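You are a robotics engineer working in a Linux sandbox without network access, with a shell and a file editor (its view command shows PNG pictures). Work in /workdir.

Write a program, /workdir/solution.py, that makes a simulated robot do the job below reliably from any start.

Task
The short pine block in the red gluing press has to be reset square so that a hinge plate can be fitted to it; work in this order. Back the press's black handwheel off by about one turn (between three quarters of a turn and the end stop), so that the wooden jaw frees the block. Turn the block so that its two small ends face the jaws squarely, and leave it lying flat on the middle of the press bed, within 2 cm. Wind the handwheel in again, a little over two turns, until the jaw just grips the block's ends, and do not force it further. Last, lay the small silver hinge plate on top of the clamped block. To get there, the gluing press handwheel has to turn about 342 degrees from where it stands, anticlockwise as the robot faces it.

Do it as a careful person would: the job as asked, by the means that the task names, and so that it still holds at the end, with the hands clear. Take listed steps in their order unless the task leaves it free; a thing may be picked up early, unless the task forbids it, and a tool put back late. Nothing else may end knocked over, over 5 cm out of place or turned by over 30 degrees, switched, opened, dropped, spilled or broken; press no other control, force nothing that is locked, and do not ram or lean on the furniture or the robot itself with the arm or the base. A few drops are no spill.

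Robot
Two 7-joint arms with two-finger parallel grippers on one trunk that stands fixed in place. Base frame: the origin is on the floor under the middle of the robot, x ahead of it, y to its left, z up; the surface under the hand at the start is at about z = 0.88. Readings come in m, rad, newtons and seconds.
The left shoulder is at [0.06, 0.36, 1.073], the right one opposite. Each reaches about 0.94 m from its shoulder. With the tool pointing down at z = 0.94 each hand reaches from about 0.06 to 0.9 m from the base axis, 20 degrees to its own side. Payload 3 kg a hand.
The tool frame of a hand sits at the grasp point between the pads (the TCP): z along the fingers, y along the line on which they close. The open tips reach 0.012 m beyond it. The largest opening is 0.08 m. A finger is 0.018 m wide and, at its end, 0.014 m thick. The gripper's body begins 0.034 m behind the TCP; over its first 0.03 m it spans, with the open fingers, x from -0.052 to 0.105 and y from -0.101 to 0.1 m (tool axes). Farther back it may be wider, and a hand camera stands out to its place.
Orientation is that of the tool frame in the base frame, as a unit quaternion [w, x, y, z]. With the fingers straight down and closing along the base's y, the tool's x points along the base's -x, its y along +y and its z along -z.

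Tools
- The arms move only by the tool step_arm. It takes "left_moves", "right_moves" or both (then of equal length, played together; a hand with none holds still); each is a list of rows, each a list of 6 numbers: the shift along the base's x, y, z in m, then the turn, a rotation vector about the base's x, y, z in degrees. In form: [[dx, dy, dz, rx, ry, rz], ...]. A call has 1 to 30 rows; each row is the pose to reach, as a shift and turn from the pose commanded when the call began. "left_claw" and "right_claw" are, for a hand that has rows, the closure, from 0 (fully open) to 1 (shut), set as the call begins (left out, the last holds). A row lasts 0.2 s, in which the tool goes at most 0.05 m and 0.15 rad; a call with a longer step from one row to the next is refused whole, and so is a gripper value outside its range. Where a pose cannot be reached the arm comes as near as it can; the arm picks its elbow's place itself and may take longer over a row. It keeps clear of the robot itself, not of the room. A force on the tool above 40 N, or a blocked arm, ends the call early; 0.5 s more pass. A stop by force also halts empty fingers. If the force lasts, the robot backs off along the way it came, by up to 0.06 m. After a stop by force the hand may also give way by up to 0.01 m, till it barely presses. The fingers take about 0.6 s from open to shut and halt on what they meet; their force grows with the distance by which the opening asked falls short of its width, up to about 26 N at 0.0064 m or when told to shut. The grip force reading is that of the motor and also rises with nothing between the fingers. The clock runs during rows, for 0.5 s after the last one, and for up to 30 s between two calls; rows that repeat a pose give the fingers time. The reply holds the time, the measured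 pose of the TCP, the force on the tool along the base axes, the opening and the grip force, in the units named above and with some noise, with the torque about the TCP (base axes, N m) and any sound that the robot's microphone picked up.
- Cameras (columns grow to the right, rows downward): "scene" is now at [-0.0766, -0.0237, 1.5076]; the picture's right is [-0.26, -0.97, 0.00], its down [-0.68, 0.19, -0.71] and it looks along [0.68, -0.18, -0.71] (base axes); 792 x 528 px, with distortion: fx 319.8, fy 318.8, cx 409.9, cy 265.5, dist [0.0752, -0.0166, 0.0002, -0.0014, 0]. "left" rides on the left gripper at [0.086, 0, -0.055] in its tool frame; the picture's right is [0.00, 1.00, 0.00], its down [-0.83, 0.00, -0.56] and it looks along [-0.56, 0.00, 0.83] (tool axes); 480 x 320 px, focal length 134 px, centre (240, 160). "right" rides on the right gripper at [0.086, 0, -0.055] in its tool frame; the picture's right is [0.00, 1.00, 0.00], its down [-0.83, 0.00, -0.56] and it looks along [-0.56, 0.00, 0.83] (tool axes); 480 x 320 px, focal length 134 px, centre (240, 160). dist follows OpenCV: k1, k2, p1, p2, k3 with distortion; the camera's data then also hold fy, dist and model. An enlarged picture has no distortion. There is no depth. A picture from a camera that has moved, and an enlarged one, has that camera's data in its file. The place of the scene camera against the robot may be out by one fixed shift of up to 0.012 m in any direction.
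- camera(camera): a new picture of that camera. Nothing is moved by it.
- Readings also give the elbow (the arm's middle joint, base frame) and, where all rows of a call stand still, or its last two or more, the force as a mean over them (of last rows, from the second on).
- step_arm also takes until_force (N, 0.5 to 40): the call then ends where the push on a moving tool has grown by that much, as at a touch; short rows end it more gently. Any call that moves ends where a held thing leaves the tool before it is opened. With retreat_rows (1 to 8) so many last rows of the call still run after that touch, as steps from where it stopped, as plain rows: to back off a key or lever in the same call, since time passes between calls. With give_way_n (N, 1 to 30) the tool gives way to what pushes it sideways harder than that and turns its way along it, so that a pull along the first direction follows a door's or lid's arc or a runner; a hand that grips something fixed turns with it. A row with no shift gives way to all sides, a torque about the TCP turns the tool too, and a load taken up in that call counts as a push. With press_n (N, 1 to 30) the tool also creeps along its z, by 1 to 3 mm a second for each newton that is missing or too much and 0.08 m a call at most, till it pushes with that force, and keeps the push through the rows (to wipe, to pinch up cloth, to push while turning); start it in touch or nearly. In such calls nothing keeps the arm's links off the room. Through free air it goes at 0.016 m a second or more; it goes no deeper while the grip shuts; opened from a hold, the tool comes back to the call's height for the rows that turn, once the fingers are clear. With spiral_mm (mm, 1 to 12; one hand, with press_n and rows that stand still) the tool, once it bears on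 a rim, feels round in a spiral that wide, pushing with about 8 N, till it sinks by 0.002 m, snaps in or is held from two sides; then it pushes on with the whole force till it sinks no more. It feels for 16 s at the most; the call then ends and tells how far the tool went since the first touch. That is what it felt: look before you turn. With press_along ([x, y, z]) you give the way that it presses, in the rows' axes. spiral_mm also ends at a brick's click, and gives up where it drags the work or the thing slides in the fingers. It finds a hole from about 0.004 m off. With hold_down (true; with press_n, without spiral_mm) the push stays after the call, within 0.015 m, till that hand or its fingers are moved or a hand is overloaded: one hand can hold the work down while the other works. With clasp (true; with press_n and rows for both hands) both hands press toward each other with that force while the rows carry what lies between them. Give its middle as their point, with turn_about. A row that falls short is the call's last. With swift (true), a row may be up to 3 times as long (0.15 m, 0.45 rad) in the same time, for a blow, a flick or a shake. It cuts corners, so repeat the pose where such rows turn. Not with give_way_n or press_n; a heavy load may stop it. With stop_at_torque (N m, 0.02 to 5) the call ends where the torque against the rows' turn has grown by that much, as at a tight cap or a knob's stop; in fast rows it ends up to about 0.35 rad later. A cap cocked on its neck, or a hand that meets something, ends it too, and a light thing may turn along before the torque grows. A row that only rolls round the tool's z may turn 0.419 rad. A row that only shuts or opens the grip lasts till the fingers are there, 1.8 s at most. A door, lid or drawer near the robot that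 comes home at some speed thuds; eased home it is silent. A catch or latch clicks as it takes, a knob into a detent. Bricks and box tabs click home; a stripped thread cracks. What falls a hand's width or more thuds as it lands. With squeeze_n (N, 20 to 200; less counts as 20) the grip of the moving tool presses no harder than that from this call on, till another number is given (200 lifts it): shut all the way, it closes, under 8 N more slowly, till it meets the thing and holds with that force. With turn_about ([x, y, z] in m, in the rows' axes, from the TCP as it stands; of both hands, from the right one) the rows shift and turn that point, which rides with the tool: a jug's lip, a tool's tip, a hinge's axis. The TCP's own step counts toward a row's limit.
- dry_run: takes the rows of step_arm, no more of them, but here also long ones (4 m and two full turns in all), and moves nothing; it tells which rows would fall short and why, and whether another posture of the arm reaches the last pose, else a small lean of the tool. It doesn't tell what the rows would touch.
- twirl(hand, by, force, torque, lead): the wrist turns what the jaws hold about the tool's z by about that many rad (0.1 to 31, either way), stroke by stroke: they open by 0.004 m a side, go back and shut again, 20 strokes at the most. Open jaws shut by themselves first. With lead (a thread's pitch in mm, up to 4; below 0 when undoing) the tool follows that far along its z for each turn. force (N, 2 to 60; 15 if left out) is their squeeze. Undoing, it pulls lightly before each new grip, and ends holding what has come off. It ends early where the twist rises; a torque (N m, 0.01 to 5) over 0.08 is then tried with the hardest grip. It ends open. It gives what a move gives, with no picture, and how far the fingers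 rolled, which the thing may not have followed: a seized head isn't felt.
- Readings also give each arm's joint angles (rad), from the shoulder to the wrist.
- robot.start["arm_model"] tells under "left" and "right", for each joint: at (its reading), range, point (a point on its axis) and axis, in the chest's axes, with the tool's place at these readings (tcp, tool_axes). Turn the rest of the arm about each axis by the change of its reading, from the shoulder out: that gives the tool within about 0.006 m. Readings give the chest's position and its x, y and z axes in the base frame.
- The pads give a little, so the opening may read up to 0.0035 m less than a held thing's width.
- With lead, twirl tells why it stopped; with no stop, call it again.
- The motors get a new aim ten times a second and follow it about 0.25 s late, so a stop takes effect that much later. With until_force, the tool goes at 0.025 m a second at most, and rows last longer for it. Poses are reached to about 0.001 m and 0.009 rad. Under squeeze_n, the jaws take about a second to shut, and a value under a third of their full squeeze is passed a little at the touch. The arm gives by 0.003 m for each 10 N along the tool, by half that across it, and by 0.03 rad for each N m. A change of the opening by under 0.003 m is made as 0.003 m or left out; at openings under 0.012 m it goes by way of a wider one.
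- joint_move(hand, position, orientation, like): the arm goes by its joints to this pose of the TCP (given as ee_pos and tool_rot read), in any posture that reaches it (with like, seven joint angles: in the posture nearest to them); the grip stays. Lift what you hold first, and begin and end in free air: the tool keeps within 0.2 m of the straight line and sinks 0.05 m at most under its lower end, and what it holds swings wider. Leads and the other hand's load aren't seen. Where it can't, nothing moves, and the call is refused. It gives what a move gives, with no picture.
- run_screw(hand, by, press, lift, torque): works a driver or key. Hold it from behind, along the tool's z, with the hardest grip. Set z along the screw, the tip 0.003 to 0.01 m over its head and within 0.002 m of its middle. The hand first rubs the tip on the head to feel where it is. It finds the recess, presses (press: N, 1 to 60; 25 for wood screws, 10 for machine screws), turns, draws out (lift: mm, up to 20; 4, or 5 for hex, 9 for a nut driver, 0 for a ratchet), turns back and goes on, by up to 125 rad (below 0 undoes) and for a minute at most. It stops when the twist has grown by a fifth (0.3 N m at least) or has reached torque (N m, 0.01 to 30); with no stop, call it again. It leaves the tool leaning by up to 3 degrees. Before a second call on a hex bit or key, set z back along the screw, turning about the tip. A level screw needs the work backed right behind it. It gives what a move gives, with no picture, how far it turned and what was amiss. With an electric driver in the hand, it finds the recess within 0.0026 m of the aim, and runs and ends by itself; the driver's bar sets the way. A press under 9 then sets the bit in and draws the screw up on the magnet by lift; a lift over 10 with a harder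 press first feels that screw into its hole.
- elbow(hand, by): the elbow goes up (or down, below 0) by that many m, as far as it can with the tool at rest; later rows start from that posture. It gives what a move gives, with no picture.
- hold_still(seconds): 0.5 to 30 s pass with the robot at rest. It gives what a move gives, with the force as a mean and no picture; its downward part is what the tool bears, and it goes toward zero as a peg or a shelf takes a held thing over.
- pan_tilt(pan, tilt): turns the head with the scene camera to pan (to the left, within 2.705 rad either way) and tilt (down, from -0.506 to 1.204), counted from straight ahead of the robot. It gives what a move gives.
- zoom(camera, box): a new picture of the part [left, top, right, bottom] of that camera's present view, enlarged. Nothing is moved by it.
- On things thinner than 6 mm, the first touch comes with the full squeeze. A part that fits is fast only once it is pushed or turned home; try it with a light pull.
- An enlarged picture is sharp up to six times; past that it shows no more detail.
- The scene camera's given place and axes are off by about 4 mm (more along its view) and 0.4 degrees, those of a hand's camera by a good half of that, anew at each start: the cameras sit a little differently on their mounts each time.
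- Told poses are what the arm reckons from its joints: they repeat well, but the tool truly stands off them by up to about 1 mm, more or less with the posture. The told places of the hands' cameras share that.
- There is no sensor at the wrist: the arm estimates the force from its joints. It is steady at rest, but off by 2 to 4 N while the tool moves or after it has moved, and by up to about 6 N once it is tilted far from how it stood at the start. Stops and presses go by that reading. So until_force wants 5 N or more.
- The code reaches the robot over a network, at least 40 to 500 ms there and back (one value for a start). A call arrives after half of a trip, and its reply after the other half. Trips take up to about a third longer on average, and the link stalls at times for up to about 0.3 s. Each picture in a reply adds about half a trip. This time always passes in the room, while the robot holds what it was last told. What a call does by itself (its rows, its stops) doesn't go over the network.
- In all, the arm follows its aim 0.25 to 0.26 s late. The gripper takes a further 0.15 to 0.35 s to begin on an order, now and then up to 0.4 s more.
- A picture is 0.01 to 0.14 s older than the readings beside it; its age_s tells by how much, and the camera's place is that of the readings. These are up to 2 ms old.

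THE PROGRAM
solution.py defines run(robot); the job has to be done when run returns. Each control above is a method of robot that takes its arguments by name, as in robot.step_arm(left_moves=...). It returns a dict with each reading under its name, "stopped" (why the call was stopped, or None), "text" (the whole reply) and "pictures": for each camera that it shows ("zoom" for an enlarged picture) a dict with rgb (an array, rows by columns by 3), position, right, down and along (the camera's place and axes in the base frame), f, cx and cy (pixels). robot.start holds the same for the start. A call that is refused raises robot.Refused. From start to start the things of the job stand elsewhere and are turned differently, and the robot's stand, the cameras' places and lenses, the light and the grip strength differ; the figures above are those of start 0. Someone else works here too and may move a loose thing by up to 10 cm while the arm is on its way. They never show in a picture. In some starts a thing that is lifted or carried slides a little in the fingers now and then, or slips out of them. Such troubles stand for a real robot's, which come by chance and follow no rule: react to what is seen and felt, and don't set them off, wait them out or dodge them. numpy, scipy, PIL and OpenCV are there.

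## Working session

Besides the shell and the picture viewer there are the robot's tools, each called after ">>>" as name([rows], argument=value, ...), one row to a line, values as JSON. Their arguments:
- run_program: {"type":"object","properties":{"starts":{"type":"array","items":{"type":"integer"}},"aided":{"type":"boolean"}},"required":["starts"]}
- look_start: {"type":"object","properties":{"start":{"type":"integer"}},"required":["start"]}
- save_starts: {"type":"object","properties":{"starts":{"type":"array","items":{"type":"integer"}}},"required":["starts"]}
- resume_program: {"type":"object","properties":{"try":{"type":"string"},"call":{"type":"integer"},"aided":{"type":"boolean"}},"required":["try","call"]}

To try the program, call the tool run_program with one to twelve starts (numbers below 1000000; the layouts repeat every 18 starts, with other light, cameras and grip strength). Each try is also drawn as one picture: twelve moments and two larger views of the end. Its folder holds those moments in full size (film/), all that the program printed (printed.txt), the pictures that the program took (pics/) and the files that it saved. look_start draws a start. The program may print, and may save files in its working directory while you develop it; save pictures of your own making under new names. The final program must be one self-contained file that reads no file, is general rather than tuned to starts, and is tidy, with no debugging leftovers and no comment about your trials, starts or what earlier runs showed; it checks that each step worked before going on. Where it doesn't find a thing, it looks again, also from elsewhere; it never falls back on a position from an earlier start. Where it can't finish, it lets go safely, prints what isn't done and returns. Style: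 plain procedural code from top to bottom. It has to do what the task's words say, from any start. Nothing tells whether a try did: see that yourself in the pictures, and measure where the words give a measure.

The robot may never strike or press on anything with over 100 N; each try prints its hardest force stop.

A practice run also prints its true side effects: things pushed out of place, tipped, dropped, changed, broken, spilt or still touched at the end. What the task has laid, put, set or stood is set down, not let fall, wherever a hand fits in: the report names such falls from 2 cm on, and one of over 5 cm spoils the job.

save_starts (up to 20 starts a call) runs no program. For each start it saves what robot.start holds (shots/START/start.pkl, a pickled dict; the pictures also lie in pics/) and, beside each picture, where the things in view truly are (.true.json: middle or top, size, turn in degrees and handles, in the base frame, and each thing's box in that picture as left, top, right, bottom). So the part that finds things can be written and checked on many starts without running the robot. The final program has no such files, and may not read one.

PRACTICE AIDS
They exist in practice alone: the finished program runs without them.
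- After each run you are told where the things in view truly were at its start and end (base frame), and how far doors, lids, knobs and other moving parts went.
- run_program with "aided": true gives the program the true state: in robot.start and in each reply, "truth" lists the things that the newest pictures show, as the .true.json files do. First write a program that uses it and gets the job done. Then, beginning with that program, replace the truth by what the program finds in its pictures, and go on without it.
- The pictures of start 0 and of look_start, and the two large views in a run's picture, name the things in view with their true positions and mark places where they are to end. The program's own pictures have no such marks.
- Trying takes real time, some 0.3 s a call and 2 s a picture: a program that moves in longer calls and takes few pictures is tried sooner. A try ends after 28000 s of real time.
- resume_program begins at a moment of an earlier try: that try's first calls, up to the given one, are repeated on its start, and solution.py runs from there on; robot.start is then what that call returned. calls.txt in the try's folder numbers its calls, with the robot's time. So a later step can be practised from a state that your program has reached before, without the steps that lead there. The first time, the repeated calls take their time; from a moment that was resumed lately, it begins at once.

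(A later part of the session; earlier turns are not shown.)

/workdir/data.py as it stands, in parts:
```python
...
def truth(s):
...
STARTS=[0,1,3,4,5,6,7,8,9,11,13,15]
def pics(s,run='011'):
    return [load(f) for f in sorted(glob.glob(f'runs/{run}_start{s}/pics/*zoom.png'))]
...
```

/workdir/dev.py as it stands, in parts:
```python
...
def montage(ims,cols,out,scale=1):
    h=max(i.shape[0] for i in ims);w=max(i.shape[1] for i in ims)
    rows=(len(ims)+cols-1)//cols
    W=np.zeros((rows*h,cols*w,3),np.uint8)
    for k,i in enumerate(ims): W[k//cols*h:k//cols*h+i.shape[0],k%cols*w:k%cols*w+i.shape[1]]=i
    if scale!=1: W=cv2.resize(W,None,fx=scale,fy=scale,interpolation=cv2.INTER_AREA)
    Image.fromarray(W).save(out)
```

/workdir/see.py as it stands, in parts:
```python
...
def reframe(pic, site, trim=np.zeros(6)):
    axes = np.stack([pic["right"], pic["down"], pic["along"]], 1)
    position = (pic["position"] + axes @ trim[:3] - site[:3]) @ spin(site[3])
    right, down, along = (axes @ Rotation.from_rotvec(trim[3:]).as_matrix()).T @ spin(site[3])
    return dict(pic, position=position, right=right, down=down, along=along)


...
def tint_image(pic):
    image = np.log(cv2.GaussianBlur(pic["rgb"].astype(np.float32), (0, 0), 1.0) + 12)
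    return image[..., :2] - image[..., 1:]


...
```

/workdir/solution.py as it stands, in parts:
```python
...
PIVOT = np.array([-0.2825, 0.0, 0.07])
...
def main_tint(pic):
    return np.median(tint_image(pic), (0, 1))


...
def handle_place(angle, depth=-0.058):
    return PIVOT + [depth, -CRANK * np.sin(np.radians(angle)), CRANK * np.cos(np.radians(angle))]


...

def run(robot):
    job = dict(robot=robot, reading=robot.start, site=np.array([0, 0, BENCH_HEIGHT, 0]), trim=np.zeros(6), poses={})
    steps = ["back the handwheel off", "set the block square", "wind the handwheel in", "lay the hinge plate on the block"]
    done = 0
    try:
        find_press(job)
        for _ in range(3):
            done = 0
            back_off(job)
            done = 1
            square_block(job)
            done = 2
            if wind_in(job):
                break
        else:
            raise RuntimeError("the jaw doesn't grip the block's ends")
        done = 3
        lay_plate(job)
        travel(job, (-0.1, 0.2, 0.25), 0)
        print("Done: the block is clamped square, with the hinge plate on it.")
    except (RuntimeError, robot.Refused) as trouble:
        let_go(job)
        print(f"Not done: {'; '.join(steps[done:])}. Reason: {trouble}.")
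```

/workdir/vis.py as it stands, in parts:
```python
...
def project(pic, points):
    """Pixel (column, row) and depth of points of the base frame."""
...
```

>>> run_program(starts=[0])

```text
start 0: the program ran to its end; ended at 225 s after 88 calls; force stops 0; side effects: none; picture: runs/012_start0/film.png
truly, at the start (base frame, m): gluing press handwheel middle [0.278, -0.107, 0.952], turned to 432.0 degrees (shut 0.0, open 1080.0); pine offcut middle [0.568, -0.055, 0.916], turned 26.0 degrees; gluing press bed top [0.563, -0.1, 0.9], turned -90.0 degrees; hinge plate middle [0.56, 0.034, 0.885], turned -105.0 degrees; compressor gauge needle middle [0.732, 0.149, 1.131], turned to -0.0 degrees (shut 0.0, open 270.0); compressor switch middle [0.748, 0.05, 1.08], turned to -7.0 degrees (shut -7.0, open 7.0); compressor regulator middle [0.74, 0.005, 1.13], turned to -0.0 degrees (shut 0.0, open 180.0); back right screw middle [0.59, 0.239, 0.967], turned to 1800.0 degrees (shut 0.0, open 1800.0); compressor drain valve middle [0.715, 0.153, 0.935], turned to -0.0 degrees (shut 0.0, open 90.0); compressor relief pull middle [0.712, -0.07, 1.01], slid to -0.0 (shut 0.0, open 0.008); thick packers drawer middle [0.845, 0.033, 1.226], slid to -0.0 (shut 0.0, open 0.13); glue pot switch middle [0.596, -0.518, 0.906], turned to -7.0 degrees (shut -7.0, open 7.0); coach screws drawer middle [0.845, 0.033, 1.307], slid to 0.0 (shut 0.0, open 0.13); compressor fan middle [0.825, -0.096, 1.12], turned to 0.0 degrees (shut 0.0, open 360.0); cork sanding block middle [0.507, 0.15, 0.896], turned 8.0 degrees; steel knobs drawer middle [0.845, 0.305, 1.226], slid to 0.0 (shut 0.0, open 0.13)
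truly, at the end (base frame, m): gluing press handwheel middle [0.278, -0.104, 0.956], turned to 395.7 degrees (shut 0.0, open 1080.0); pine offcut middle [0.562, -0.105, 0.916], turned 0.0 degrees; gluing press bed top [0.563, -0.1, 0.9], turned -90.0 degrees; hinge plate middle [0.56, 0.034, 0.885], turned -105.0 degrees; gluing press jaw middle [0.502, -0.1, 0.922], slid to 0.011 (shut 0.0, open 0.03); air clamp ram middle [0.45, -0.79, 0.968], slid to -0.0 (shut 0.0, open 0.045); glue brush middle [0.408, -0.562, 0.887], turned 80.0 degrees; glue pot switch middle [0.596, -0.518, 0.906], turned to -7.0 degrees (shut -7.0, open 7.0); air clamp valve middle [0.447, -0.885, 0.943], turned to 0.0 degrees (shut 0.0, open 90.0); cork sanding block middle [0.507, 0.15, 0.896], turned 8.0 degrees
truly, parts that move: gluing press handwheel turns from 0 (shut) to 1080 (open) degrees: 432 at the start, 100.2 to 436.6 on the way, 395.7 at the end; compressor gauge needle turns from 0 (shut) to 270 (open) degrees: -0 at the start, -0 to -0 on the way, -0 at the end; compressor switch turns from -7 (shut) to 7 (open) degrees: -7 at the start, -7 to -7 on the way, -7 at the end; compressor regulator turns from 0 (shut) to 180 (open) degrees: -0 at the start, -0 to -0 on the way, -0 at the end; back right screw turns from 0 (shut) to 1800 (open) degrees: 1800 at the start, 1800 to 1800 on the way, 1800 at the end; compressor drain valve turns from 0 (shut) to 90 (open) degrees: -0 at the start, -0 to -0 on the way, -0 at the end; compressor relief pull slides from 0 (shut) to 8 (open) mm: -0 at the start, -0 to -0 on the way, -0 at the end; thick packers drawer slides from 0 (shut) to 130 (open) mm: -0 at the start, -0 to -0 on the way, -0 at the end
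site [ 5.63e-01 -9.97e-02  8.80e-01 -2.00e-04] [-0.0008  0.0032 -0.0029  0.0111 -0.0034 -0.    ]
  jaw 0.89 [ 0.0108 -0.0008  0.      0.0032]
handle 84.0
  jaw 0.89 [ 0.0015 -0.0007  0.      0.0019]
  locate block [np.float64(0.45), np.float64(0.9)] [0.0035 0.047  0.02   0.4363]
  grip 6 [0.0043 0.0446 0.0545] [26.  0.] 0.064
  locate block [np.float64(0.0), np.float64(0.91)] [0.0033 0.0456 0.02   0.4363]
  holds 0.0435 [ 0.0001  0.0008 -0.0004]
  carried True None 0.0432
  set down 0.0045 0.0432 [-0.6, -1.6, 11.2]
  locate block [np.float64(0.45), np.float64(0.93)] [-0.0025 -0.005   0.02    0.    ]
  jaw 0.89 [ 0.0017 -0.0008  0.      0.002 ]
handle 102.0
Not done: wind the handwheel in; lay the hinge plate on the block. Reason: the hand can't get round the crank handle.
```

```bash
cd /workdir && cat runs/012_start0/calls.txt | cut -c1-260 | tail -70
```

```text
19 49.7 s joint_move
20 51.7 s step_arm
21 53.4 s step_arm
22 55.3 s step_arm
23 55.5 s zoom
24 59.6 s step_arm
25 62.1 s step_arm
26 64.0 s step_arm
27 66.3 s step_arm
28 69.1 s step_arm
29 74.7 s step_arm
30 76.6 s step_arm
31 79.1 s step_arm
32 81.7 s step_arm
33 84.2 s step_arm
34 86.0 s step_arm
35 88.7 s step_arm
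36 94.7 s step_arm
37 96.7 s step_arm
38 99.2 s step_arm
39 101.8 s step_arm
40 104.3 s step_arm
41 106.9 s step_arm
42 109.7 s step_arm
43 111.3 s step_arm
44 114.8 s step_arm
45 117.4 s step_arm
46 120.4 s joint_move
47 125.2 s step_arm
48 125.4 s zoom
49 128.1 s step_arm
50 128.3 s zoom
51 135.1 s step_arm
52 136.9 s step_arm
53 137.1 s zoom
54 139.7 s step_arm
55 142.2 s step_arm
56 144.2 s step_arm
57 146.3 s step_arm
58 147.7 s step_arm
59 150.2 s step_arm
60 152.4 s step_arm
61 157.3 s step_arm
62 157.6 s zoom
63 161.3 s step_arm
64 161.5 s zoom
65 166.6 s step_arm
66 169.7 s joint_move
67 171.4 s step_arm
68 173.2 s step_arm
69 174.9 s step_arm
70 175.1 s zoom
71 178.8 s step_arm
72 181.3 s step_arm
73 183.5 s step_arm
74 186.0 s step_arm
75 188.7 s step_arm
76 191.2 s step_arm
77 193.3 s step_arm
78 196.1 s step_arm
79 202.1 s step_arm
80 203.8 s step_arm
81 206.4 s step_arm
82 209.0 s step_arm
83 211.5 s step_arm
84 213.3 s step_arm
85 216.0 s step_arm
86 221.6 s step_arm
87 223.1 s step_arm
88 224.7 s step_arm
```

View /workdir/runs/012_start0/film.png

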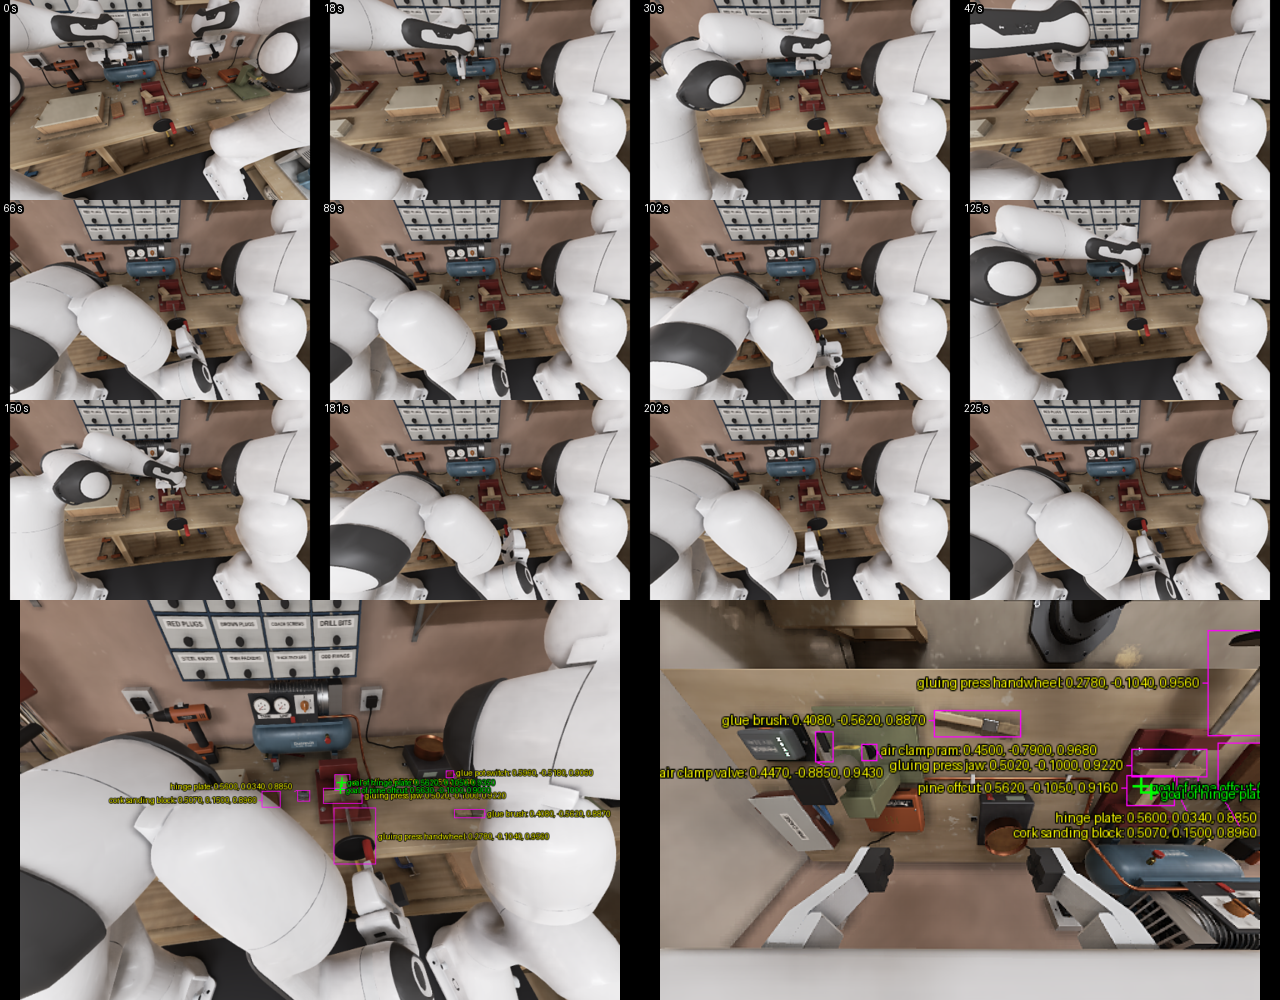

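```bash
cd /workdir && python - <<'E'
s=open('solution.py').read()
s=s.replace('''def run(robot):
    job = dict(''','''class Logged:  # DEV
    def __init__(self, robot): self.robot, self.n, self.f = robot, 0, open("log.txt", "w")  # DEV
    def __getattr__(self, name):  # DEV
        real = getattr(self.robot, name)  # DEV
        if name in ("start", "Refused"): return real  # DEV
        def call(**k):  # DEV
            import inspect  # DEV
            who = "<".join(f.function for f in inspect.stack()[1:5]); self.n += 1  # DEV
            try: r = real(**k)  # DEV
            except Exception as e: print(self.n, name, who, "REFUSED", e, file=self.f, flush=True); raise  # DEV
            extra = [l for l in r["text"].split("\\n") if not l.startswith(("left_", "right_", "time", "chest", "head"))]  # DEV
            last = np.round(k["left_moves"][-1], 3).tolist() if "left_moves" in k else ""  # DEV
            print(self.n, name, who, last, "|", r.get("left_ee_pos"), "F", r.get("left_ft_force"), "gap", r.get("left_finger_gap"), r.get("left_grasp_force"), "q", r.get("left_joint angles"), "STOP" if r["stopped"] else "", extra if name != "zoom" else "", file=self.f, flush=True)  # DEV
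            return r  # DEV
        return call  # DEV


def run(robot):
    robot = Logged(robot)  # DEV
    np.set_printoptions(suppress=True, legacy="1.25")  # DEV
    job = dict(''')
open('solution.py','w').write(s)
E
ls runs/012_start0 runs/012_start0/pics
cat > t9.py <<'E'
from data import *
import sys
ps=pics(0,'012')
print(len(ps))
montage([cv2.resize(p['rgb'],(600,400)) for p in (ps[7],ps[-1],ps[9],ps[10],ps[11],ps[12])],2,'v/a.png')
E
python t9.py
```

```text
runs/012_start0:
calls.txt
film
film.png
pics
printed.txt
solution.py

runs/012_start0/pics:
000_left.json
000_left.png
000_right.json
000_right.png
000_scene.json
000_scene.png
005_zoom.json
005_zoom.png
008_zoom.json
008_zoom.png
011_zoom.json
011_zoom.png
014_zoom.json
014_zoom.png
018_zoom.json
018_zoom.png
021_zoom.json
021_zoom.png
024_zoom.json
024_zoom.png
032_zoom.json
032_zoom.png
067_zoom.json
067_zoom.png
069_zoom.json
069_zoom.png
073_zoom.json
073_zoom.png
084_zoom.json
084_zoom.png
087_zoom.json
087_zoom.png
094_zoom.json
094_zoom.png
14
```

>>> run_program(starts=[0])

```text
start 0: the program ran to its end; ended at 225 s after 88 calls; force stops 0; side effects: none; picture: runs/013_start0/film.png
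truly, at the start (base frame, m): gluing press handwheel middle [0.278, -0.107, 0.952], turned to 432.0 degrees (shut 0.0, open 1080.0); pine offcut middle [0.568, -0.055, 0.916], turned 26.0 degrees; gluing press bed top [0.563, -0.1, 0.9], turned -90.0 degrees; hinge plate middle [0.56, 0.034, 0.885], turned -105.0 degrees; compressor gauge needle middle [0.732, 0.149, 1.131], turned to -0.0 degrees (shut 0.0, open 270.0); compressor switch middle [0.748, 0.05, 1.08], turned to -7.0 degrees (shut -7.0, open 7.0); compressor regulator middle [0.74, 0.005, 1.13], turned to -0.0 degrees (shut 0.0, open 180.0); back right screw middle [0.59, 0.239, 0.967], turned to 1800.0 degrees (shut 0.0, open 1800.0); compressor drain valve middle [0.715, 0.153, 0.935], turned to -0.0 degrees (shut 0.0, open 90.0); compressor relief pull middle [0.712, -0.07, 1.01], slid to -0.0 (shut 0.0, open 0.008); thick packers drawer middle [0.845, 0.033, 1.226], slid to -0.0 (shut 0.0, open 0.13); glue pot switch middle [0.596, -0.518, 0.906], turned to -7.0 degrees (shut -7.0, open 7.0); coach screws drawer middle [0.845, 0.033, 1.307], slid to 0.0 (shut 0.0, open 0.13); compressor fan middle [0.825, -0.096, 1.12], turned to 0.0 degrees (shut 0.0, open 360.0); cork sanding block middle [0.507, 0.15, 0.896], turned 8.0 degrees; steel knobs drawer middle [0.845, 0.305, 1.226], slid to 0.0 (shut 0.0, open 0.13)
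truly, at the end (base frame, m): gluing press handwheel middle [0.278, -0.104, 0.956], turned to 397.1 degrees (shut 0.0, open 1080.0); pine offcut middle [0.562, -0.1, 0.916], turned -1.0 degrees; gluing press bed top [0.563, -0.1, 0.9], turned -90.0 degrees; hinge plate middle [0.56, 0.034, 0.885], turned -105.0 degrees; gluing press jaw middle [0.502, -0.1, 0.922], slid to 0.011 (shut 0.0, open 0.03); air clamp ram middle [0.45, -0.79, 0.968], slid to -0.0 (shut 0.0, open 0.045); glue brush middle [0.408, -0.562, 0.887], turned 80.0 degrees; glue pot switch middle [0.596, -0.518, 0.906], turned to -7.0 degrees (shut -7.0, open 7.0); air clamp valve middle [0.447, -0.885, 0.943], turned to 0.0 degrees (shut 0.0, open 90.0); cork sanding block middle [0.507, 0.15, 0.896], turned 8.0 degrees
truly, parts that move: gluing press handwheel turns from 0 (shut) to 1080 (open) degrees: 432 at the start, 101.8 to 436.4 on the way, 397.1 at the end; compressor gauge needle turns from 0 (shut) to 270 (open) degrees: -0 at the start, -0 to -0 on the way, -0 at the end; compressor switch turns from -7 (shut) to 7 (open) degrees: -7 at the start, -7 to -7 on the way, -7 at the end; compressor regulator turns from 0 (shut) to 180 (open) degrees: -0 at the start, -0 to -0 on the way, -0 at the end; back right screw turns from 0 (shut) to 1800 (open) degrees: 1800 at the start, 1800 to 1800 on the way, 1800 at the end; compressor drain valve turns from 0 (shut) to 90 (open) degrees: -0 at the start, -0 to -0 on the way, -0 at the end; compressor relief pull slides from 0 (shut) to 8 (open) mm: -0 at the start, -0 to -0 on the way, -0 at the end; thick packers drawer slides from 0 (shut) to 130 (open) mm: -0 at the start, -0 to -0 on the way, -0 at the end
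site [ 0.5628 -0.0998  0.88   -0.0015] [-0.0008  0.0035 -0.0028  0.0123 -0.0042  0.0015]
  jaw 0.9 [ 0.0109 -0.0008  0.      0.0002]
handle 84.0
  jaw 0.89 [ 0.0017 -0.0007  0.      0.0017]
  locate block [0.46, 0.9] [0.0035 0.047  0.02   0.4363]
  grip 6 [0.0042 0.0447 0.0545] [26.  0.] 0.064
  locate block [0.0, 0.91] [0.0032 0.0457 0.02   0.4363]
  holds 0.0435 [0.0003 0.0002 0.0004]
  carried True None 0.0435
  set down 0.0015 0.0435 [-0.3, -1.5, 4.9]
  locate block [0.45, 0.93] [-0.0025 -0.001   0.02    0.    ]
  jaw 0.89 [ 0.0018 -0.0008  0.      0.0017]
handle 102.0
Not done: wind the handwheel in; lay the hinge plate on the block. Reason: the hand can't get round the crank handle.
```

View /workdir/v/a.png

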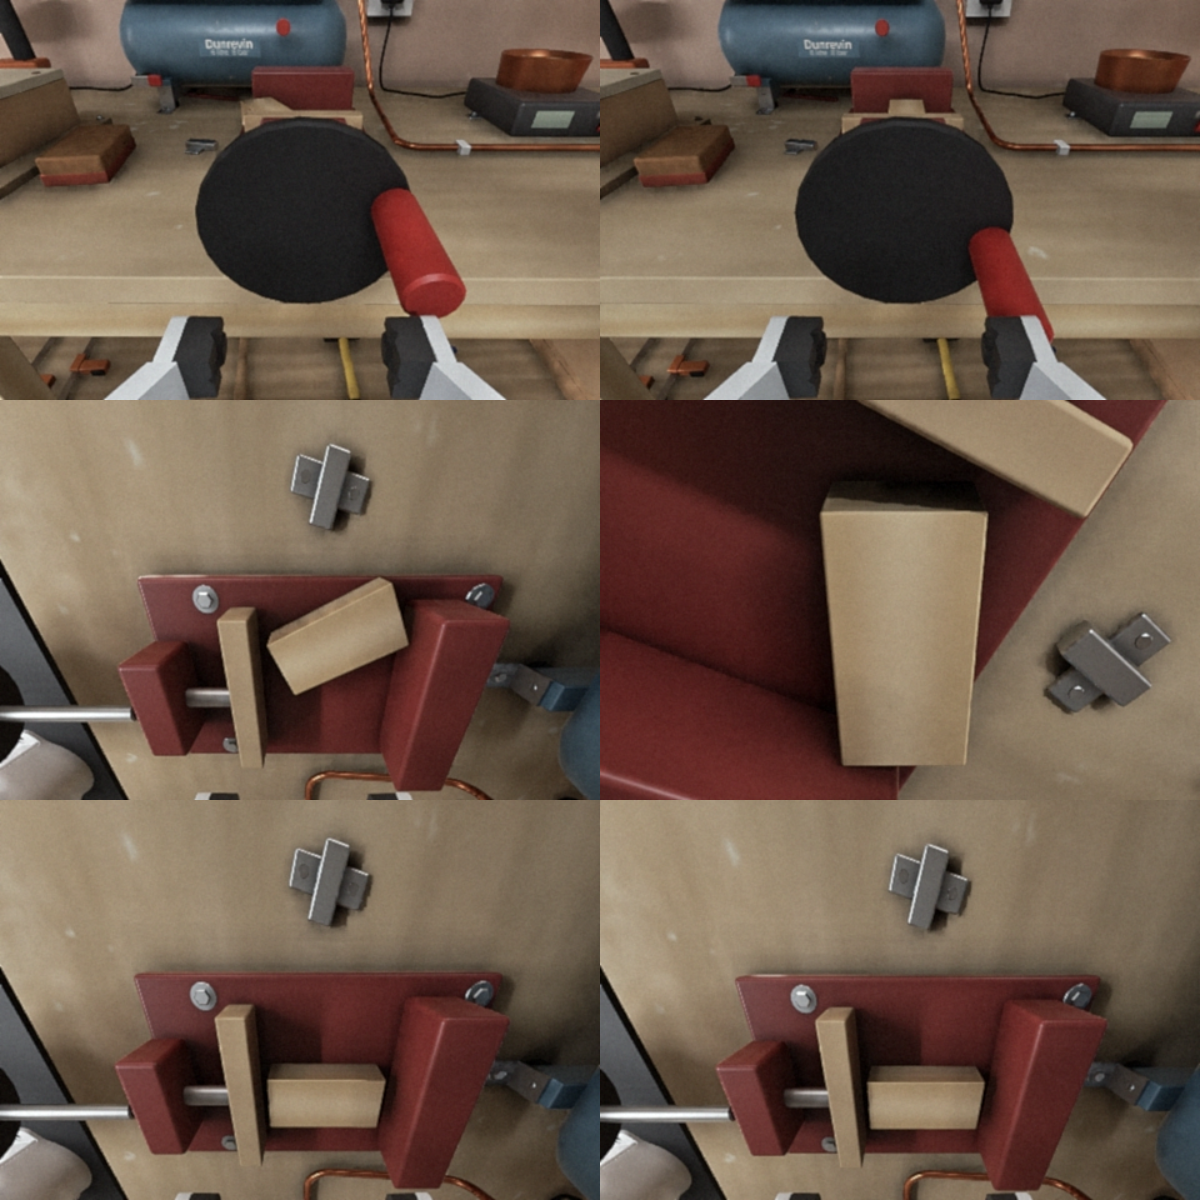

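```bash
cd /workdir && sed -n '24,46p;76,88p' runs/013_start0/log.txt | cut -c1-420
```

```text
24 step_arm move<roll_to<take_handle<back_off [-0.0, -0.045, -0.006, -96.0, 0.071, -0.064] | [0.188, -0.1444, 0.9547] F [-2.4, -1.6, 1.2] gap 0.0501 0.1 q [1.417, 0.456, 0.342, 2.194, -1.508, 1.773, 1.176]  ["left joints allow a turn about the tool's z of: [4.712, -0.873]"]
25 step_arm move<feel_to<take_handle<back_off [0.034, 0.0, 0.0, -0.041, -0.102, 0.15] | [0.2223, -0.1433, 0.9548] F [-2.7, -2.4, 3.3] gap 0.0501 0.1 q [1.374, 0.438, 0.311, 2.215, -1.562, 1.723, 1.173]  ["left joints allow a turn about the tool's z of: [4.712, -0.873]"]
26 step_arm set_gap<take_handle<back_off<run [0.0, 0.0, 0.0, 0.0, 0.0, 0.0] | [0.2223, -0.1444, 0.9575] F [-2.3, -4.7, 9.2] gap 0.0282 2.6 q [1.374, 0.435, 0.311, 2.213, -1.562, 1.723, 1.169]  ["left joints allow a turn about the tool's z of: [4.712, -0.873]"]
27 step_arm move<crank<back_off<run [-0.0, 0.012, 0.023, -23.98, 0.007, 0.098] | [0.2219, -0.134, 0.976] F [-2.4, -9.1, -4.2] gap 0.0285 4.3 q [1.365, 0.368, 0.321, 2.258, -1.548, 1.716, 1.576]  ["left joints allow a turn about the tool's z of: [5.061, -0.349]"]
28 step_arm set_gap<crank<back_off<run [0.0, 0.0, 0.0, 0.0, 0.0, 0.0] | [0.222, -0.1344, 0.9755] F [-3.2, -2.5, 1.4] gap 0.0501 0.1 q [1.365, 0.372, 0.321, 2.257, -1.548, 1.717, 1.576]  ["left joints allow a turn about the tool's z of: [5.061, -0.349]"]
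29 step_arm move<roll_to<crank<back_off [0.0, 0.002, 0.005, 155.379, -0.256, 0.048] | [0.2221, -0.1304, 0.9815] F [-1.9, -3.5, 3.1] gap 0.0501 0.1 q [1.333, 0.353, 0.354, 2.272, -1.55, 1.723, -1.147]  ["left joints allow a turn about the tool's z of: [2.443, -3.142]"]
30 step_arm set_gap<crank<back_off<run [0.0, 0.0, 0.0, 0.0, 0.0, 0.0] | [0.2219, -0.1334, 0.9816] F [-2.8, -9.8, 0.7] gap 0.0285 3.3 q [1.333, 0.356, 0.353, 2.267, -1.553, 1.723, -1.147]  ["left joints allow a turn about the tool's z of: [2.443, -3.142]"]
31 step_arm move<crank<back_off<run [0.0, 0.029, 0.013, -29.153, 0.181, 0.007] | [0.2219, -0.1041, 0.9958] F [-2.7, -11.5, 3.4] gap 0.0288 4.1 q [1.319, 0.257, 0.368, 2.368, -1.527, 1.702, -0.63]  ["left joints allow a turn about the tool's z of: [2.967, -2.618]"]
32 step_arm move<crank<back_off<run [0.0, 0.031, -0.009, -42.0, 0.082, 0.076] | [0.222, -0.0725, 0.9871] F [-4.0, -8.5, 6.6] gap 0.0285 3.6 q [1.311, 0.213, 0.38, 2.463, -1.513, 1.693, 0.154]  ["left joints allow a turn about the tool's z of: [3.665, -1.92]"]
33 step_arm move<crank<back_off<run [0.0, 0.017, -0.028, -42.078, 0.304, 0.124] | [0.2225, -0.0543, 0.9601] F [-5.2, -6.7, 7.8] gap 0.0285 2.0 q [1.307, 0.251, 0.382, 2.499, -1.51, 1.695, 0.962]  ["left joints allow a turn about the tool's z of: [4.538, -1.047]"]
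34 step_arm move<crank<back_off<run [-0.0, -0.0, -0.015, -17.997, -0.15, 0.097] | [0.2228, -0.0536, 0.9456] F [-5.6, -2.9, 10.0] gap 0.0285 3.1 q [1.365, 0.295, 0.325, 2.485, -1.51, 1.696, 1.309]  ["left joints allow a turn about the tool's z of: [4.887, -0.698]"]
35 step_arm set_gap<crank<back_off<run [0.0, 0.0, 0.0, 0.0, 0.0, 0.0] | [0.2228, -0.0535, 0.9461] F [-3.6, -3.6, 2.9] gap 0.0504 0.0 q [1.363, 0.293, 0.325, 2.487, -1.508, 1.696, 1.307]  ["left joints allow a turn about the tool's z of: [4.887, -0.698]"]
36 step_arm move<roll_to<crank<back_off [-0.0, -0.001, -0.001, 174.019, -0.207, 0.089] | [0.2228, -0.0545, 0.9424] F [-1.7, -3.5, 2.7] gap 0.0504 0.1 q [1.311, 0.314, 0.377, 2.478, -1.52, 1.717, -1.726]  ["left joints allow a turn about the tool's z of: [1.92, -3.665]"]
37 step_arm set_gap<crank<back_off<run [0.0, 0.0, 0.0, 0.0, 0.0, 0.0] | [0.2229, -0.0539, 0.9435] F [-2.5, 1.0, 6.3] gap 0.0285 2.5 q [1.311, 0.309, 0.377, 2.482, -1.518, 1.717, -1.724]  ["left joints allow a turn about the tool's z of: [1.92, -3.665]"]
38 step_arm move<crank<back_off<run [-0.001, -0.015, -0.027, -36.003, 0.317, -0.148] | [0.2231, -0.0683, 0.9158] F [-3.4, 5.0, 7.2] gap 0.0288 3.4 q [1.356, 0.412, 0.326, 2.412, -1.532, 1.719, -1.063]  ["left joints allow a turn about the tool's z of: [2.443, -3.142]"]
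39 step_arm move<crank<back_off<run [-0.001, -0.031, -0.011, -42.023, 0.031, 0.002] | [0.2228, -0.0978, 0.9041] F [-1.1, 5.2, 0.3] gap 0.0288 4.3 q [1.367, 0.497, 0.314, 2.309, -1.555, 1.738, -0.354]  ["left joints allow a turn about the tool's z of: [3.142, -2.269]"]
40 step_arm move<crank<back_off<run [-0.001, -0.032, 0.012, -42.243, 0.216, -0.063] | [0.2226, -0.1299, 0.9148] F [-0.8, 4.1, -4.4] gap 0.0288 4.1 q [1.37, 0.524, 0.312, 2.217, -1.567, 1.745, 0.318]  ["left joints allow a turn about the tool's z of: [3.84, -1.745]"]
41 step_arm move<crank<back_off<run [-0.0, -0.014, 0.03, -41.053, 0.279, -0.301] | [0.2221, -0.1453, 0.9437] F [-0.7, -0.1, -5.9] gap 0.0288 3.9 q [1.363, 0.471, 0.321, 2.201, -1.573, 1.733, 0.963]  ["left joints allow a turn about the tool's z of: [4.538, -1.047]"]
42 step_arm set_gap<leave_handle<back_off<run [0.0, 0.0, 0.0, 0.0, 0.0, 0.0] | [0.2221, -0.1456, 0.9433] F [-3.4, -2.1, 1.4] gap 0.0498 0.0 q [1.363, 0.473, 0.321, 2.201, -1.573, 1.733, 0.965]  ["left joints allow a turn about the tool's z of: [4.538, -1.047]"]
43 step_arm move<draw_back<leave_handle<back_off [-0.034, 0.0, 0.0, 0.0, -0.0, 0.0] | [0.1865, -0.1462, 0.9469] F [-1.6, -2.9, 2.3] gap 0.0498 0.1 q [1.405, 0.48, 0.358, 2.183, -1.518, 1.784, 0.962]  ["left joints allow a turn about the tool's z of: [4.538, -1.047]"]
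44 step_arm move<roll_to<leave_handle<back_off [0.0, 0.0, 0.0, 83.004, -0.327, 0.196] | [0.1862, -0.1465, 0.947] F [-3.3, -2.7, 2.0] gap 0.0498 0.1 q [1.389, 0.483, 0.375, 2.182, -1.52, 1.789, -0.487]  ["left joints allow a turn about the tool's z of: [3.142, -2.443]"]
45 step_arm move<leave_handle<back_off<run [0.039, 0.117, 0.173, -0.0, -0.081, 0.239] | [0.2257, -0.029, 1.1198] F [-2.2, -3.8, 1.8] gap 0.0498 0.1 q [1.293, -0.269, 0.382, 2.616, -1.435, 1.564, -0.78]  ["left joints allow a turn about the tool's z of: [2.793, -2.793]"]
46 joint_move swing_arm<leave_handle<back_off<run  | [0.3801, 0.1209, 1.2003] F [-0.2, -1.5, 0.3] gap 0.0498 0.0 q [0.321, -0.524, 0.251, 2.239, 0.129, 1.414, 0.52]  []
76 step_arm move<crank<wind_in<run [-0.0, 0.029, 0.015, 42.081, 0.002, -0.157] | [0.222, -0.0659, 0.918] F [-1.5, -8.3, -1.2] gap 0.0285 3.0 q [1.351, 0.403, 0.335, 2.423, -1.532, 1.724, -1.168]  ["left joints allow a turn about the tool's z of: [2.443, -3.142]"]
77 step_arm move<crank<wind_in<run [0.0, 0.011, 0.023, 29.91, 0.066, 0.199] | [0.2219, -0.0542, 0.9391] F [-3.0, -7.4, -4.8] gap 0.0288 3.9 q [1.333, 0.318, 0.356, 2.478, -1.513, 1.709, -1.719]  ["left joints allow a turn about the tool's z of: [1.92, -3.665]"]
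78 step_arm set_gap<crank<wind_in<run [0.0, 0.0, 0.0, 0.0, 0.0, 0.0] | [0.2219, -0.0542, 0.9386] F [-3.6, -3.8, 1.5] gap 0.0495 0.0 q [1.333, 0.321, 0.358, 2.477, -1.513, 1.712, -1.716]  ["left joints allow a turn about the tool's z of: [1.92, -3.665]"]
79 step_arm move<roll_to<crank<wind_in [0.0, -0.001, 0.002, -174.003, 0.212, -0.098] | [0.2227, -0.0547, 0.9434] F [-3.3, -1.6, 1.7] gap 0.0495 0.1 q [1.316, 0.305, 0.372, 2.484, -1.52, 1.707, 1.311]  ["left joints allow a turn about the tool's z of: [4.887, -0.698]"]
80 step_arm set_gap<crank<wind_in<run [0.0, 0.0, 0.0, 0.0, 0.0, 0.0] | [0.2227, -0.0539, 0.9416] F [-3.3, 0.5, -6.2] gap 0.0282 3.5 q [1.316, 0.309, 0.372, 2.484, -1.52, 1.709, 1.311]  ["left joints allow a turn about the tool's z of: [4.887, -0.698]"]
81 step_arm move<crank<wind_in<run [-0.0, -0.006, 0.031, 35.676, -0.158, 0.184] | [0.2228, -0.0586, 0.9725] F [-3.5, 3.8, -5.1] gap 0.0282 4.4 q [1.299, 0.223, 0.391, 2.494, -1.508, 1.689, 0.618]  ["left joints allow a turn about the tool's z of: [4.189, -1.396]"]
82 step_arm move<crank<wind_in<run [-0.001, -0.027, 0.02, 42.203, -0.264, 0.04] | [0.2225, -0.0854, 0.9947] F [-3.0, 5.7, -0.1] gap 0.0282 4.6 q [1.286, 0.223, 0.403, 2.423, -1.518, 1.702, -0.188]  ["left joints allow a turn about the tool's z of: [3.316, -2.094]"]
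83 step_arm move<crank<wind_in<run [-0.0, -0.032, -0.004, 42.152, 0.114, 0.034] | [0.2225, -0.1182, 0.9927] F [-3.2, 4.5, 6.2] gap 0.0279 3.6 q [1.34, 0.295, 0.346, 2.32, -1.536, 1.707, -0.956]  ["left joints allow a turn about the tool's z of: [2.618, -2.967]"]
84 step_arm move<crank<wind_in<run [-0.0, -0.011, -0.009, 10.918, 0.045, 0.017] | [0.2225, -0.1311, 0.986] F [-3.2, 1.3, 10.3] gap 0.0282 4.3 q [1.342, 0.34, 0.344, 2.274, -1.546, 1.716, -1.15]  ["left joints allow a turn about the tool's z of: [2.443, -3.142]"]
85 step_arm set_gap<crank<wind_in<run [0.0, 0.0, 0.0, 0.0, 0.0, 0.0] | [0.2223, -0.1312, 0.9876] F [-3.6, -2.3, 1.4] gap 0.0498 0.0 q [1.34, 0.337, 0.344, 2.274, -1.546, 1.716, -1.152]  ["left joints allow a turn about the tool's z of: [2.443, -3.142]"]
86 step_arm move<roll_to<crank<wind_in [-0.0, 0.002, -0.004, -155.076, 0.115, -0.025] | [0.221, -0.1294, 0.9773] F [-3.2, -3.7, 2.2] gap 0.0498 0.1 q [1.333, 0.361, 0.358, 2.276, -1.555, 1.731, 1.574]  ["left joints allow a turn about the tool's z of: [5.061, -0.349]"]
87 step_arm set_gap<let_go<run<<module> [0.0, 0.0, 0.0, 0.0, 0.0, 0.0] | [0.2211, -0.1293, 0.9773] F [-3.2, -3.7, 2.2] gap 0.0498 0.2 q [1.333, 0.361, 0.358, 2.276, -1.555, 1.731, 1.574]  ["left joints allow a turn about the tool's z of: [5.061, -0.349]"]
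88 step_arm move<draw_back<let_go<run [-0.034, 0.0, -0.0, 0.0, 0.0, 0.0] | [0.1876, -0.1292, 0.9774] F [-1.7, -3.6, 2.2] gap 0.0498 0.2 q [1.375, 0.377, 0.393, 2.258, -1.501, 1.782, 1.58]  ["left joints allow a turn about the tool's z of: [5.236, -0.349]"]
```

```bash
cd /workdir && sed -n '47,62p' runs/013_start0/log.txt | cut -c1-260
```

```text
47 step_arm move<travel<measure_jaw<back_off [0.163, -0.201, -0.14, 0.09, -0.27, -90.2] | [0.5434, -0.0799, 1.0598] F [0.9, -0.2, 1.0] gap 0.0498 0.0 q [0.461, 0.346, 0.323, 1.655, -0.122, 1.159, -0.759]  ["left joints allow a turn about the tool's z of: [2.96
48 zoom zoom<look<measure_jaw<back_off  | None F None gap None None q None  
49 step_arm move<travel<find<square_block [-0.001, 0.0, 0.0, 0.0, 0.324, -0.004] | [0.5434, -0.0799, 1.0598] F [0.9, -0.3, 1.0] gap 0.0498 0.0 q [0.461, 0.346, 0.323, 1.655, -0.122, 1.159, -0.759]  ["left joints allow a turn about the tool's z of: [2.967, -2.9
50 zoom zoom<look<find<square_block  | None F None gap None None q None  
51 step_arm move<travel<pick_up<square_block [0.024, 0.025, -0.045, -0.328, 0.205, 116.063] | [0.5659, -0.0553, 1.0148] F [1.0, -1.6, 1.1] gap 0.0498 0.1 q [0.614, 0.368, 0.082, 1.717, -0.031, 1.051, 1.154]  ["left joints allow a turn about the tool's z of: [5
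52 step_arm set_gap<pick_up<square_block<run [0.0, 0.0, 0.0, 0.0, 0.0, 0.0] | [0.566, -0.0553, 1.0148] F [0.9, -1.6, 1.1] gap 0.0636 0.0 q [0.614, 0.368, 0.082, 1.717, -0.031, 1.051, 1.154]  ["left joints allow a turn about the tool's z of: [5.236, -1.047]"]
53 zoom zoom<look<pick_up<square_block  | None F None gap None None q None  
54 step_arm move<pick_up<square_block<run [0.002, 0.002, -0.045, 0.335, 0.077, 0.328] | [0.5679, -0.0539, 0.9691] F [0.4, -1.8, 1.7] gap 0.0636 0.1 q [0.614, 0.421, 0.079, 1.761, -0.037, 0.956, 1.161]  ["left joints allow a turn about the tool's z of: [5.236, 
55 step_arm move<feel_to<pick_up<square_block [0.0, 0.0, -0.035, 0.309, 0.189, -0.145] | [0.5684, -0.0531, 0.9347] F [0.0, -1.0, 0.9] gap 0.0636 0.0 q [0.618, 0.469, 0.073, 1.78, -0.049, 0.894, 1.169]  ["left joints allow a turn about the tool's z of: [5.236, 
56 step_arm set_gap<pick_up<square_block<run [0.0, 0.0, 0.0, 0.0, 0.0, 0.0] | [0.5684, -0.0536, 0.9349] F [0.1, -1.5, 1.6] gap 0.0435 25.5 q [0.62, 0.469, 0.073, 1.778, -0.051, 0.895, 1.171]  ["left joints allow a turn about the tool's z of: [5.236, -1.047]"]
57 step_arm move<carry<square_block<run [-0.006, -0.046, 0.003, -0.115, 0.232, -26.419] | [0.5628, -0.1001, 0.9374] F [1.0, -0.6, 0.4] gap 0.0435 26.2 q [0.607, 0.55, 0.159, 1.646, -0.103, 0.96, 0.799]  ["left joints allow a turn about the tool's z of: [4.887,
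58 step_arm move<feel_to<set_down<carry [0.0, 0.0, -0.004, 0.0, 0.0, 0.0] | [0.5629, -0.1002, 0.935] F [-0.3, -1.5, 4.9] gap 0.0435 25.9 q [0.607, 0.553, 0.159, 1.649, -0.106, 0.949, 0.794]  ["left joints allow a turn about the tool's z of: [4.887, -1.396]"]
59 step_arm set_gap<set_down<carry<square_block [0.0, 0.0, 0.0, 0.0, 0.0, 0.0] | [0.5629, -0.1004, 0.9334] F [-0.4, -1.3, 0.1] gap 0.0645 0.1 q [0.607, 0.553, 0.159, 1.651, -0.106, 0.946, 0.794]  ["left joints allow a turn about the tool's z of: [4.887, -1.396
60 step_arm move<draw_back<set_down<carry [-0.0, -0.0, 0.08, 0.0, 0.0, 0.0] | [0.5626, -0.1004, 1.0138] F [1.0, -0.3, 0.9] gap 0.0645 0.1 q [0.602, 0.464, 0.169, 1.578, -0.087, 1.108, 0.782]  ["left joints allow a turn about the tool's z of: [4.712, -1.396]"]
61 step_arm move<travel<find<square_block [-0.02, 0.021, 0.046, -0.09, 0.27, -89.512] | [0.543, -0.0797, 1.0597] F [1.9, -0.7, 0.1] gap 0.0645 0.0 q [0.41, 0.354, 0.382, 1.648, -0.145, 1.173, -0.742]  ["left joints allow a turn about the tool's z of: [3.316, -
62 zoom zoom<look<find<square_block  | None F None gap None None q None  
```

```bash
cd /workdir && cat > t9.py <<'E'
from data import *
def handle(pic,tint):
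    red = (tint_image(pic) - tint)[..., 0] > 0.4
    ring = 0.011 * np.array([[0, np.cos(a), np.sin(a)] for a in np.arange(0, 6.2, 0.4)])
    fits=[]
    for angle in range(360):
        ends = project(pic, np.r_[handle_place(angle, -0.006) + ring, handle_place(angle, -0.074) + ring])[0]
        shape = cv2.fillConvexPoly(np.zeros(red.shape, np.uint8), cv2.convexHull(ends.round().astype(np.int32)), 1)
        fits.append(red[shape > 0].mean())
    return np.argmax(fits),max(fits)
for s in STARTS:
    site,_=truth(s);ps=pics(s)
    print(s,handle(reframe(ps[-1],site,np.zeros(6)),main_tint(ps[4])))
ps=pics(0,'012');site=np.array([.563,-.0997,.88,0]);trim=np.array([-0.0008,0.0032,-0.0029,0.0111,-0.0034,0])
for k in (7,-1):
  for tr in (trim,trim*0): print(handle(reframe(ps[k],site,tr),main_tint(ps[2])))
E
time python t9.py
```

```text
0 (np.int64(73), np.float64(0.8027382453611962))
1 (np.int64(78), np.float64(0.8023985239852398))
3 (np.int64(68), np.float64(0.777718738930216))
4 (np.int64(0), np.float64(nan))
5 (np.int64(85), np.float64(0.7311543548082373))
6 (np.int64(69), np.float64(0.8067061143984221))
7 (np.int64(70), np.float64(0.8527372262773723))
8 (np.int64(80), np.float64(0.7339534883720931))
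9 (np.int64(75), np.float64(0.7887349953831948))
11 (np.int64(0), np.float64(nan))
13 (np.int64(0), np.float64(nan))
15 (np.int64(69), np.float64(0.8550080056929372))
(np.int64(77), np.float64(0.8310651424423879))
(np.int64(73), np.float64(0.7869832593098736))
(np.int64(102), np.float64(0.5873340143003064))
(np.int64(100), np.float64(0.5552990959799962))/workdir/t9.py:9: RuntimeWarning: Mean of empty slice.
  fits.append(red[shape > 0].mean())
numpy/_core/_methods.py:144: RuntimeWarning: invalid value encountered in scalar divide
  ret = ret.dtype.type(ret / rcount)

real	0m4.337s
user	0m3.110s
sys	0m0.351s
```

```bash
cd /workdir && cat > t9.py <<'E'
from data import *
def show(pic,angle):
    im=cv2.resize(pic['rgb'],None,fx=1,fy=1).copy()
    ring = np.array([[0, np.cos(a), np.sin(a)] for a in np.arange(0, 6.28, 0.1)])
    P=np.r_[handle_place(angle, -0.006) + .011*ring, handle_place(angle, -0.074) + .011*ring, PIVOT+[-.006,0,0]+.0575*ring]
    for u,v in project(pic,P)[0]: cv2.circle(im,(int(round(u)),int(round(v))),1,(0,255,0),-1)
    return im
ps=pics(0,'012');site=np.array([.563,-.0997,.88,0]);trim=np.array([-0.0008,0.0032,-0.0029,0.0111,-0.0034,0])
print(ps[7]['rgb'].shape)
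montage([show(reframe(ps[k],site,tr),a) for k,a in ((7,72),(-1,100.2)) for tr in (trim,trim*0)],2,'v/a.png')
E
python t9.py
```

```text
(320, 480, 3)
```

View /workdir/v/a.png

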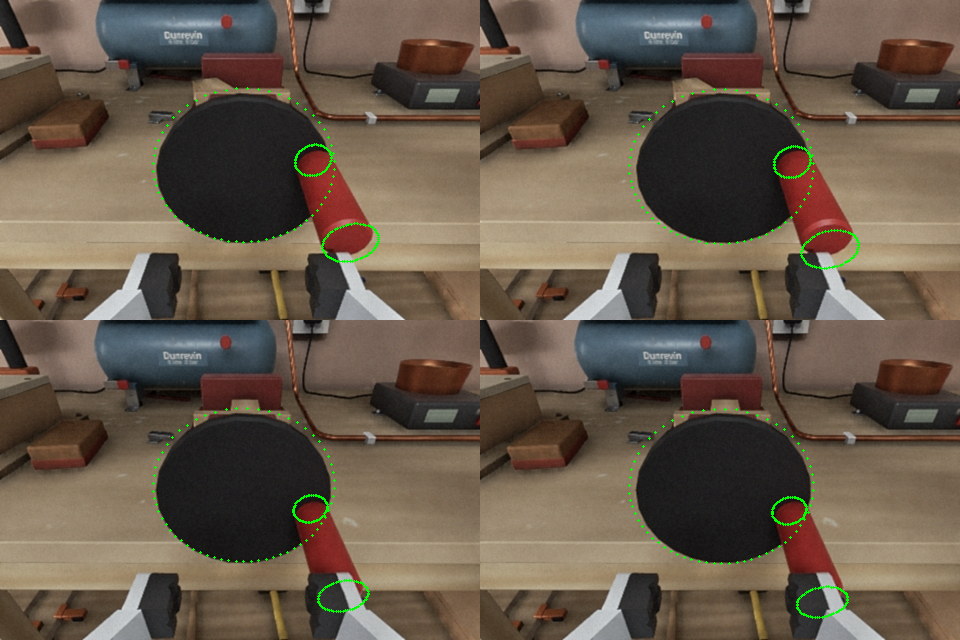

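```bash
cd /workdir && cat > t9.py <<'E'
from data import *
def handle(pic,tint,R,D):
    red = (tint_image(pic) - tint)[..., 0] > 0.4
    ring = R * np.array([[0, np.cos(a), np.sin(a)] for a in np.arange(0, 6.2, 0.4)])
    fits=[]
    for angle in range(360):
        ends = project(pic, np.r_[handle_place(angle, -0.006) + ring, handle_place(angle, D) + ring])[0]
        shape = cv2.fillConvexPoly(np.zeros(red.shape, np.uint8), cv2.convexHull(ends.round().astype(np.int32)), 1)
        fits.append((red*shape).sum()/(shape.sum()+1))
    return int(np.argmax(fits)),round(float(max(fits)),2)
D=[]
for s in STARTS:
    if s in (4,11,13): continue
    site,_=truth(s);ps=pics(s)
    D.append((reframe(ps[-1],site,np.zeros(6)),main_tint(ps[4])))
ps=pics(0,'012');site=np.array([.563,-.0997,.88,0]);trim=np.array([-0.0008,0.0032,-0.0029,0.0111,-0.0034,0])
for k in (7,-1): D.append((reframe(ps[k],site,trim),main_tint(ps[2])))
for R,d in ((.011,-.074),(.010,-.07),(.010,-.072),(.0095,-.068),(.01,-.066)):
    print(R,d,[handle(*x,R,d) for x in D])
E
time python t9.py
```

```text
0.011 -0.074 [(73, 0.8), (78, 0.8), (68, 0.78), (85, 0.73), (69, 0.81), (70, 0.85), (80, 0.73), (75, 0.79), (69, 0.85), (77, 0.83), (102, 0.59)]
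0.01 -0.07 [(70, 0.94), (75, 0.94), (64, 0.93), (83, 0.84), (69, 0.94), (69, 0.99), (76, 0.85), (71, 0.93), (69, 0.98), (74, 0.97), (101, 0.68)]
0.01 -0.072 [(70, 0.9), (75, 0.89), (64, 0.9), (83, 0.8), (67, 0.92), (67, 0.96), (74, 0.81), (71, 0.89), (68, 0.95), (72, 0.93), (101, 0.65)]
0.0095 -0.068 [(73, 0.99), (75, 0.99), (67, 0.98), (81, 0.9), (72, 0.97), (70, 1.0), (74, 0.91), (73, 0.99), (70, 1.0), (75, 0.99), (100, 0.72)]
0.01 -0.066 [(74, 0.99), (77, 0.99), (69, 0.99), (83, 0.92), (72, 0.96), (73, 1.0), (76, 0.92), (75, 0.99), (70, 1.0), (76, 1.0), (101, 0.74)]
real	0m8.614s
user	0m8.560s
sys	0m0.117s
```

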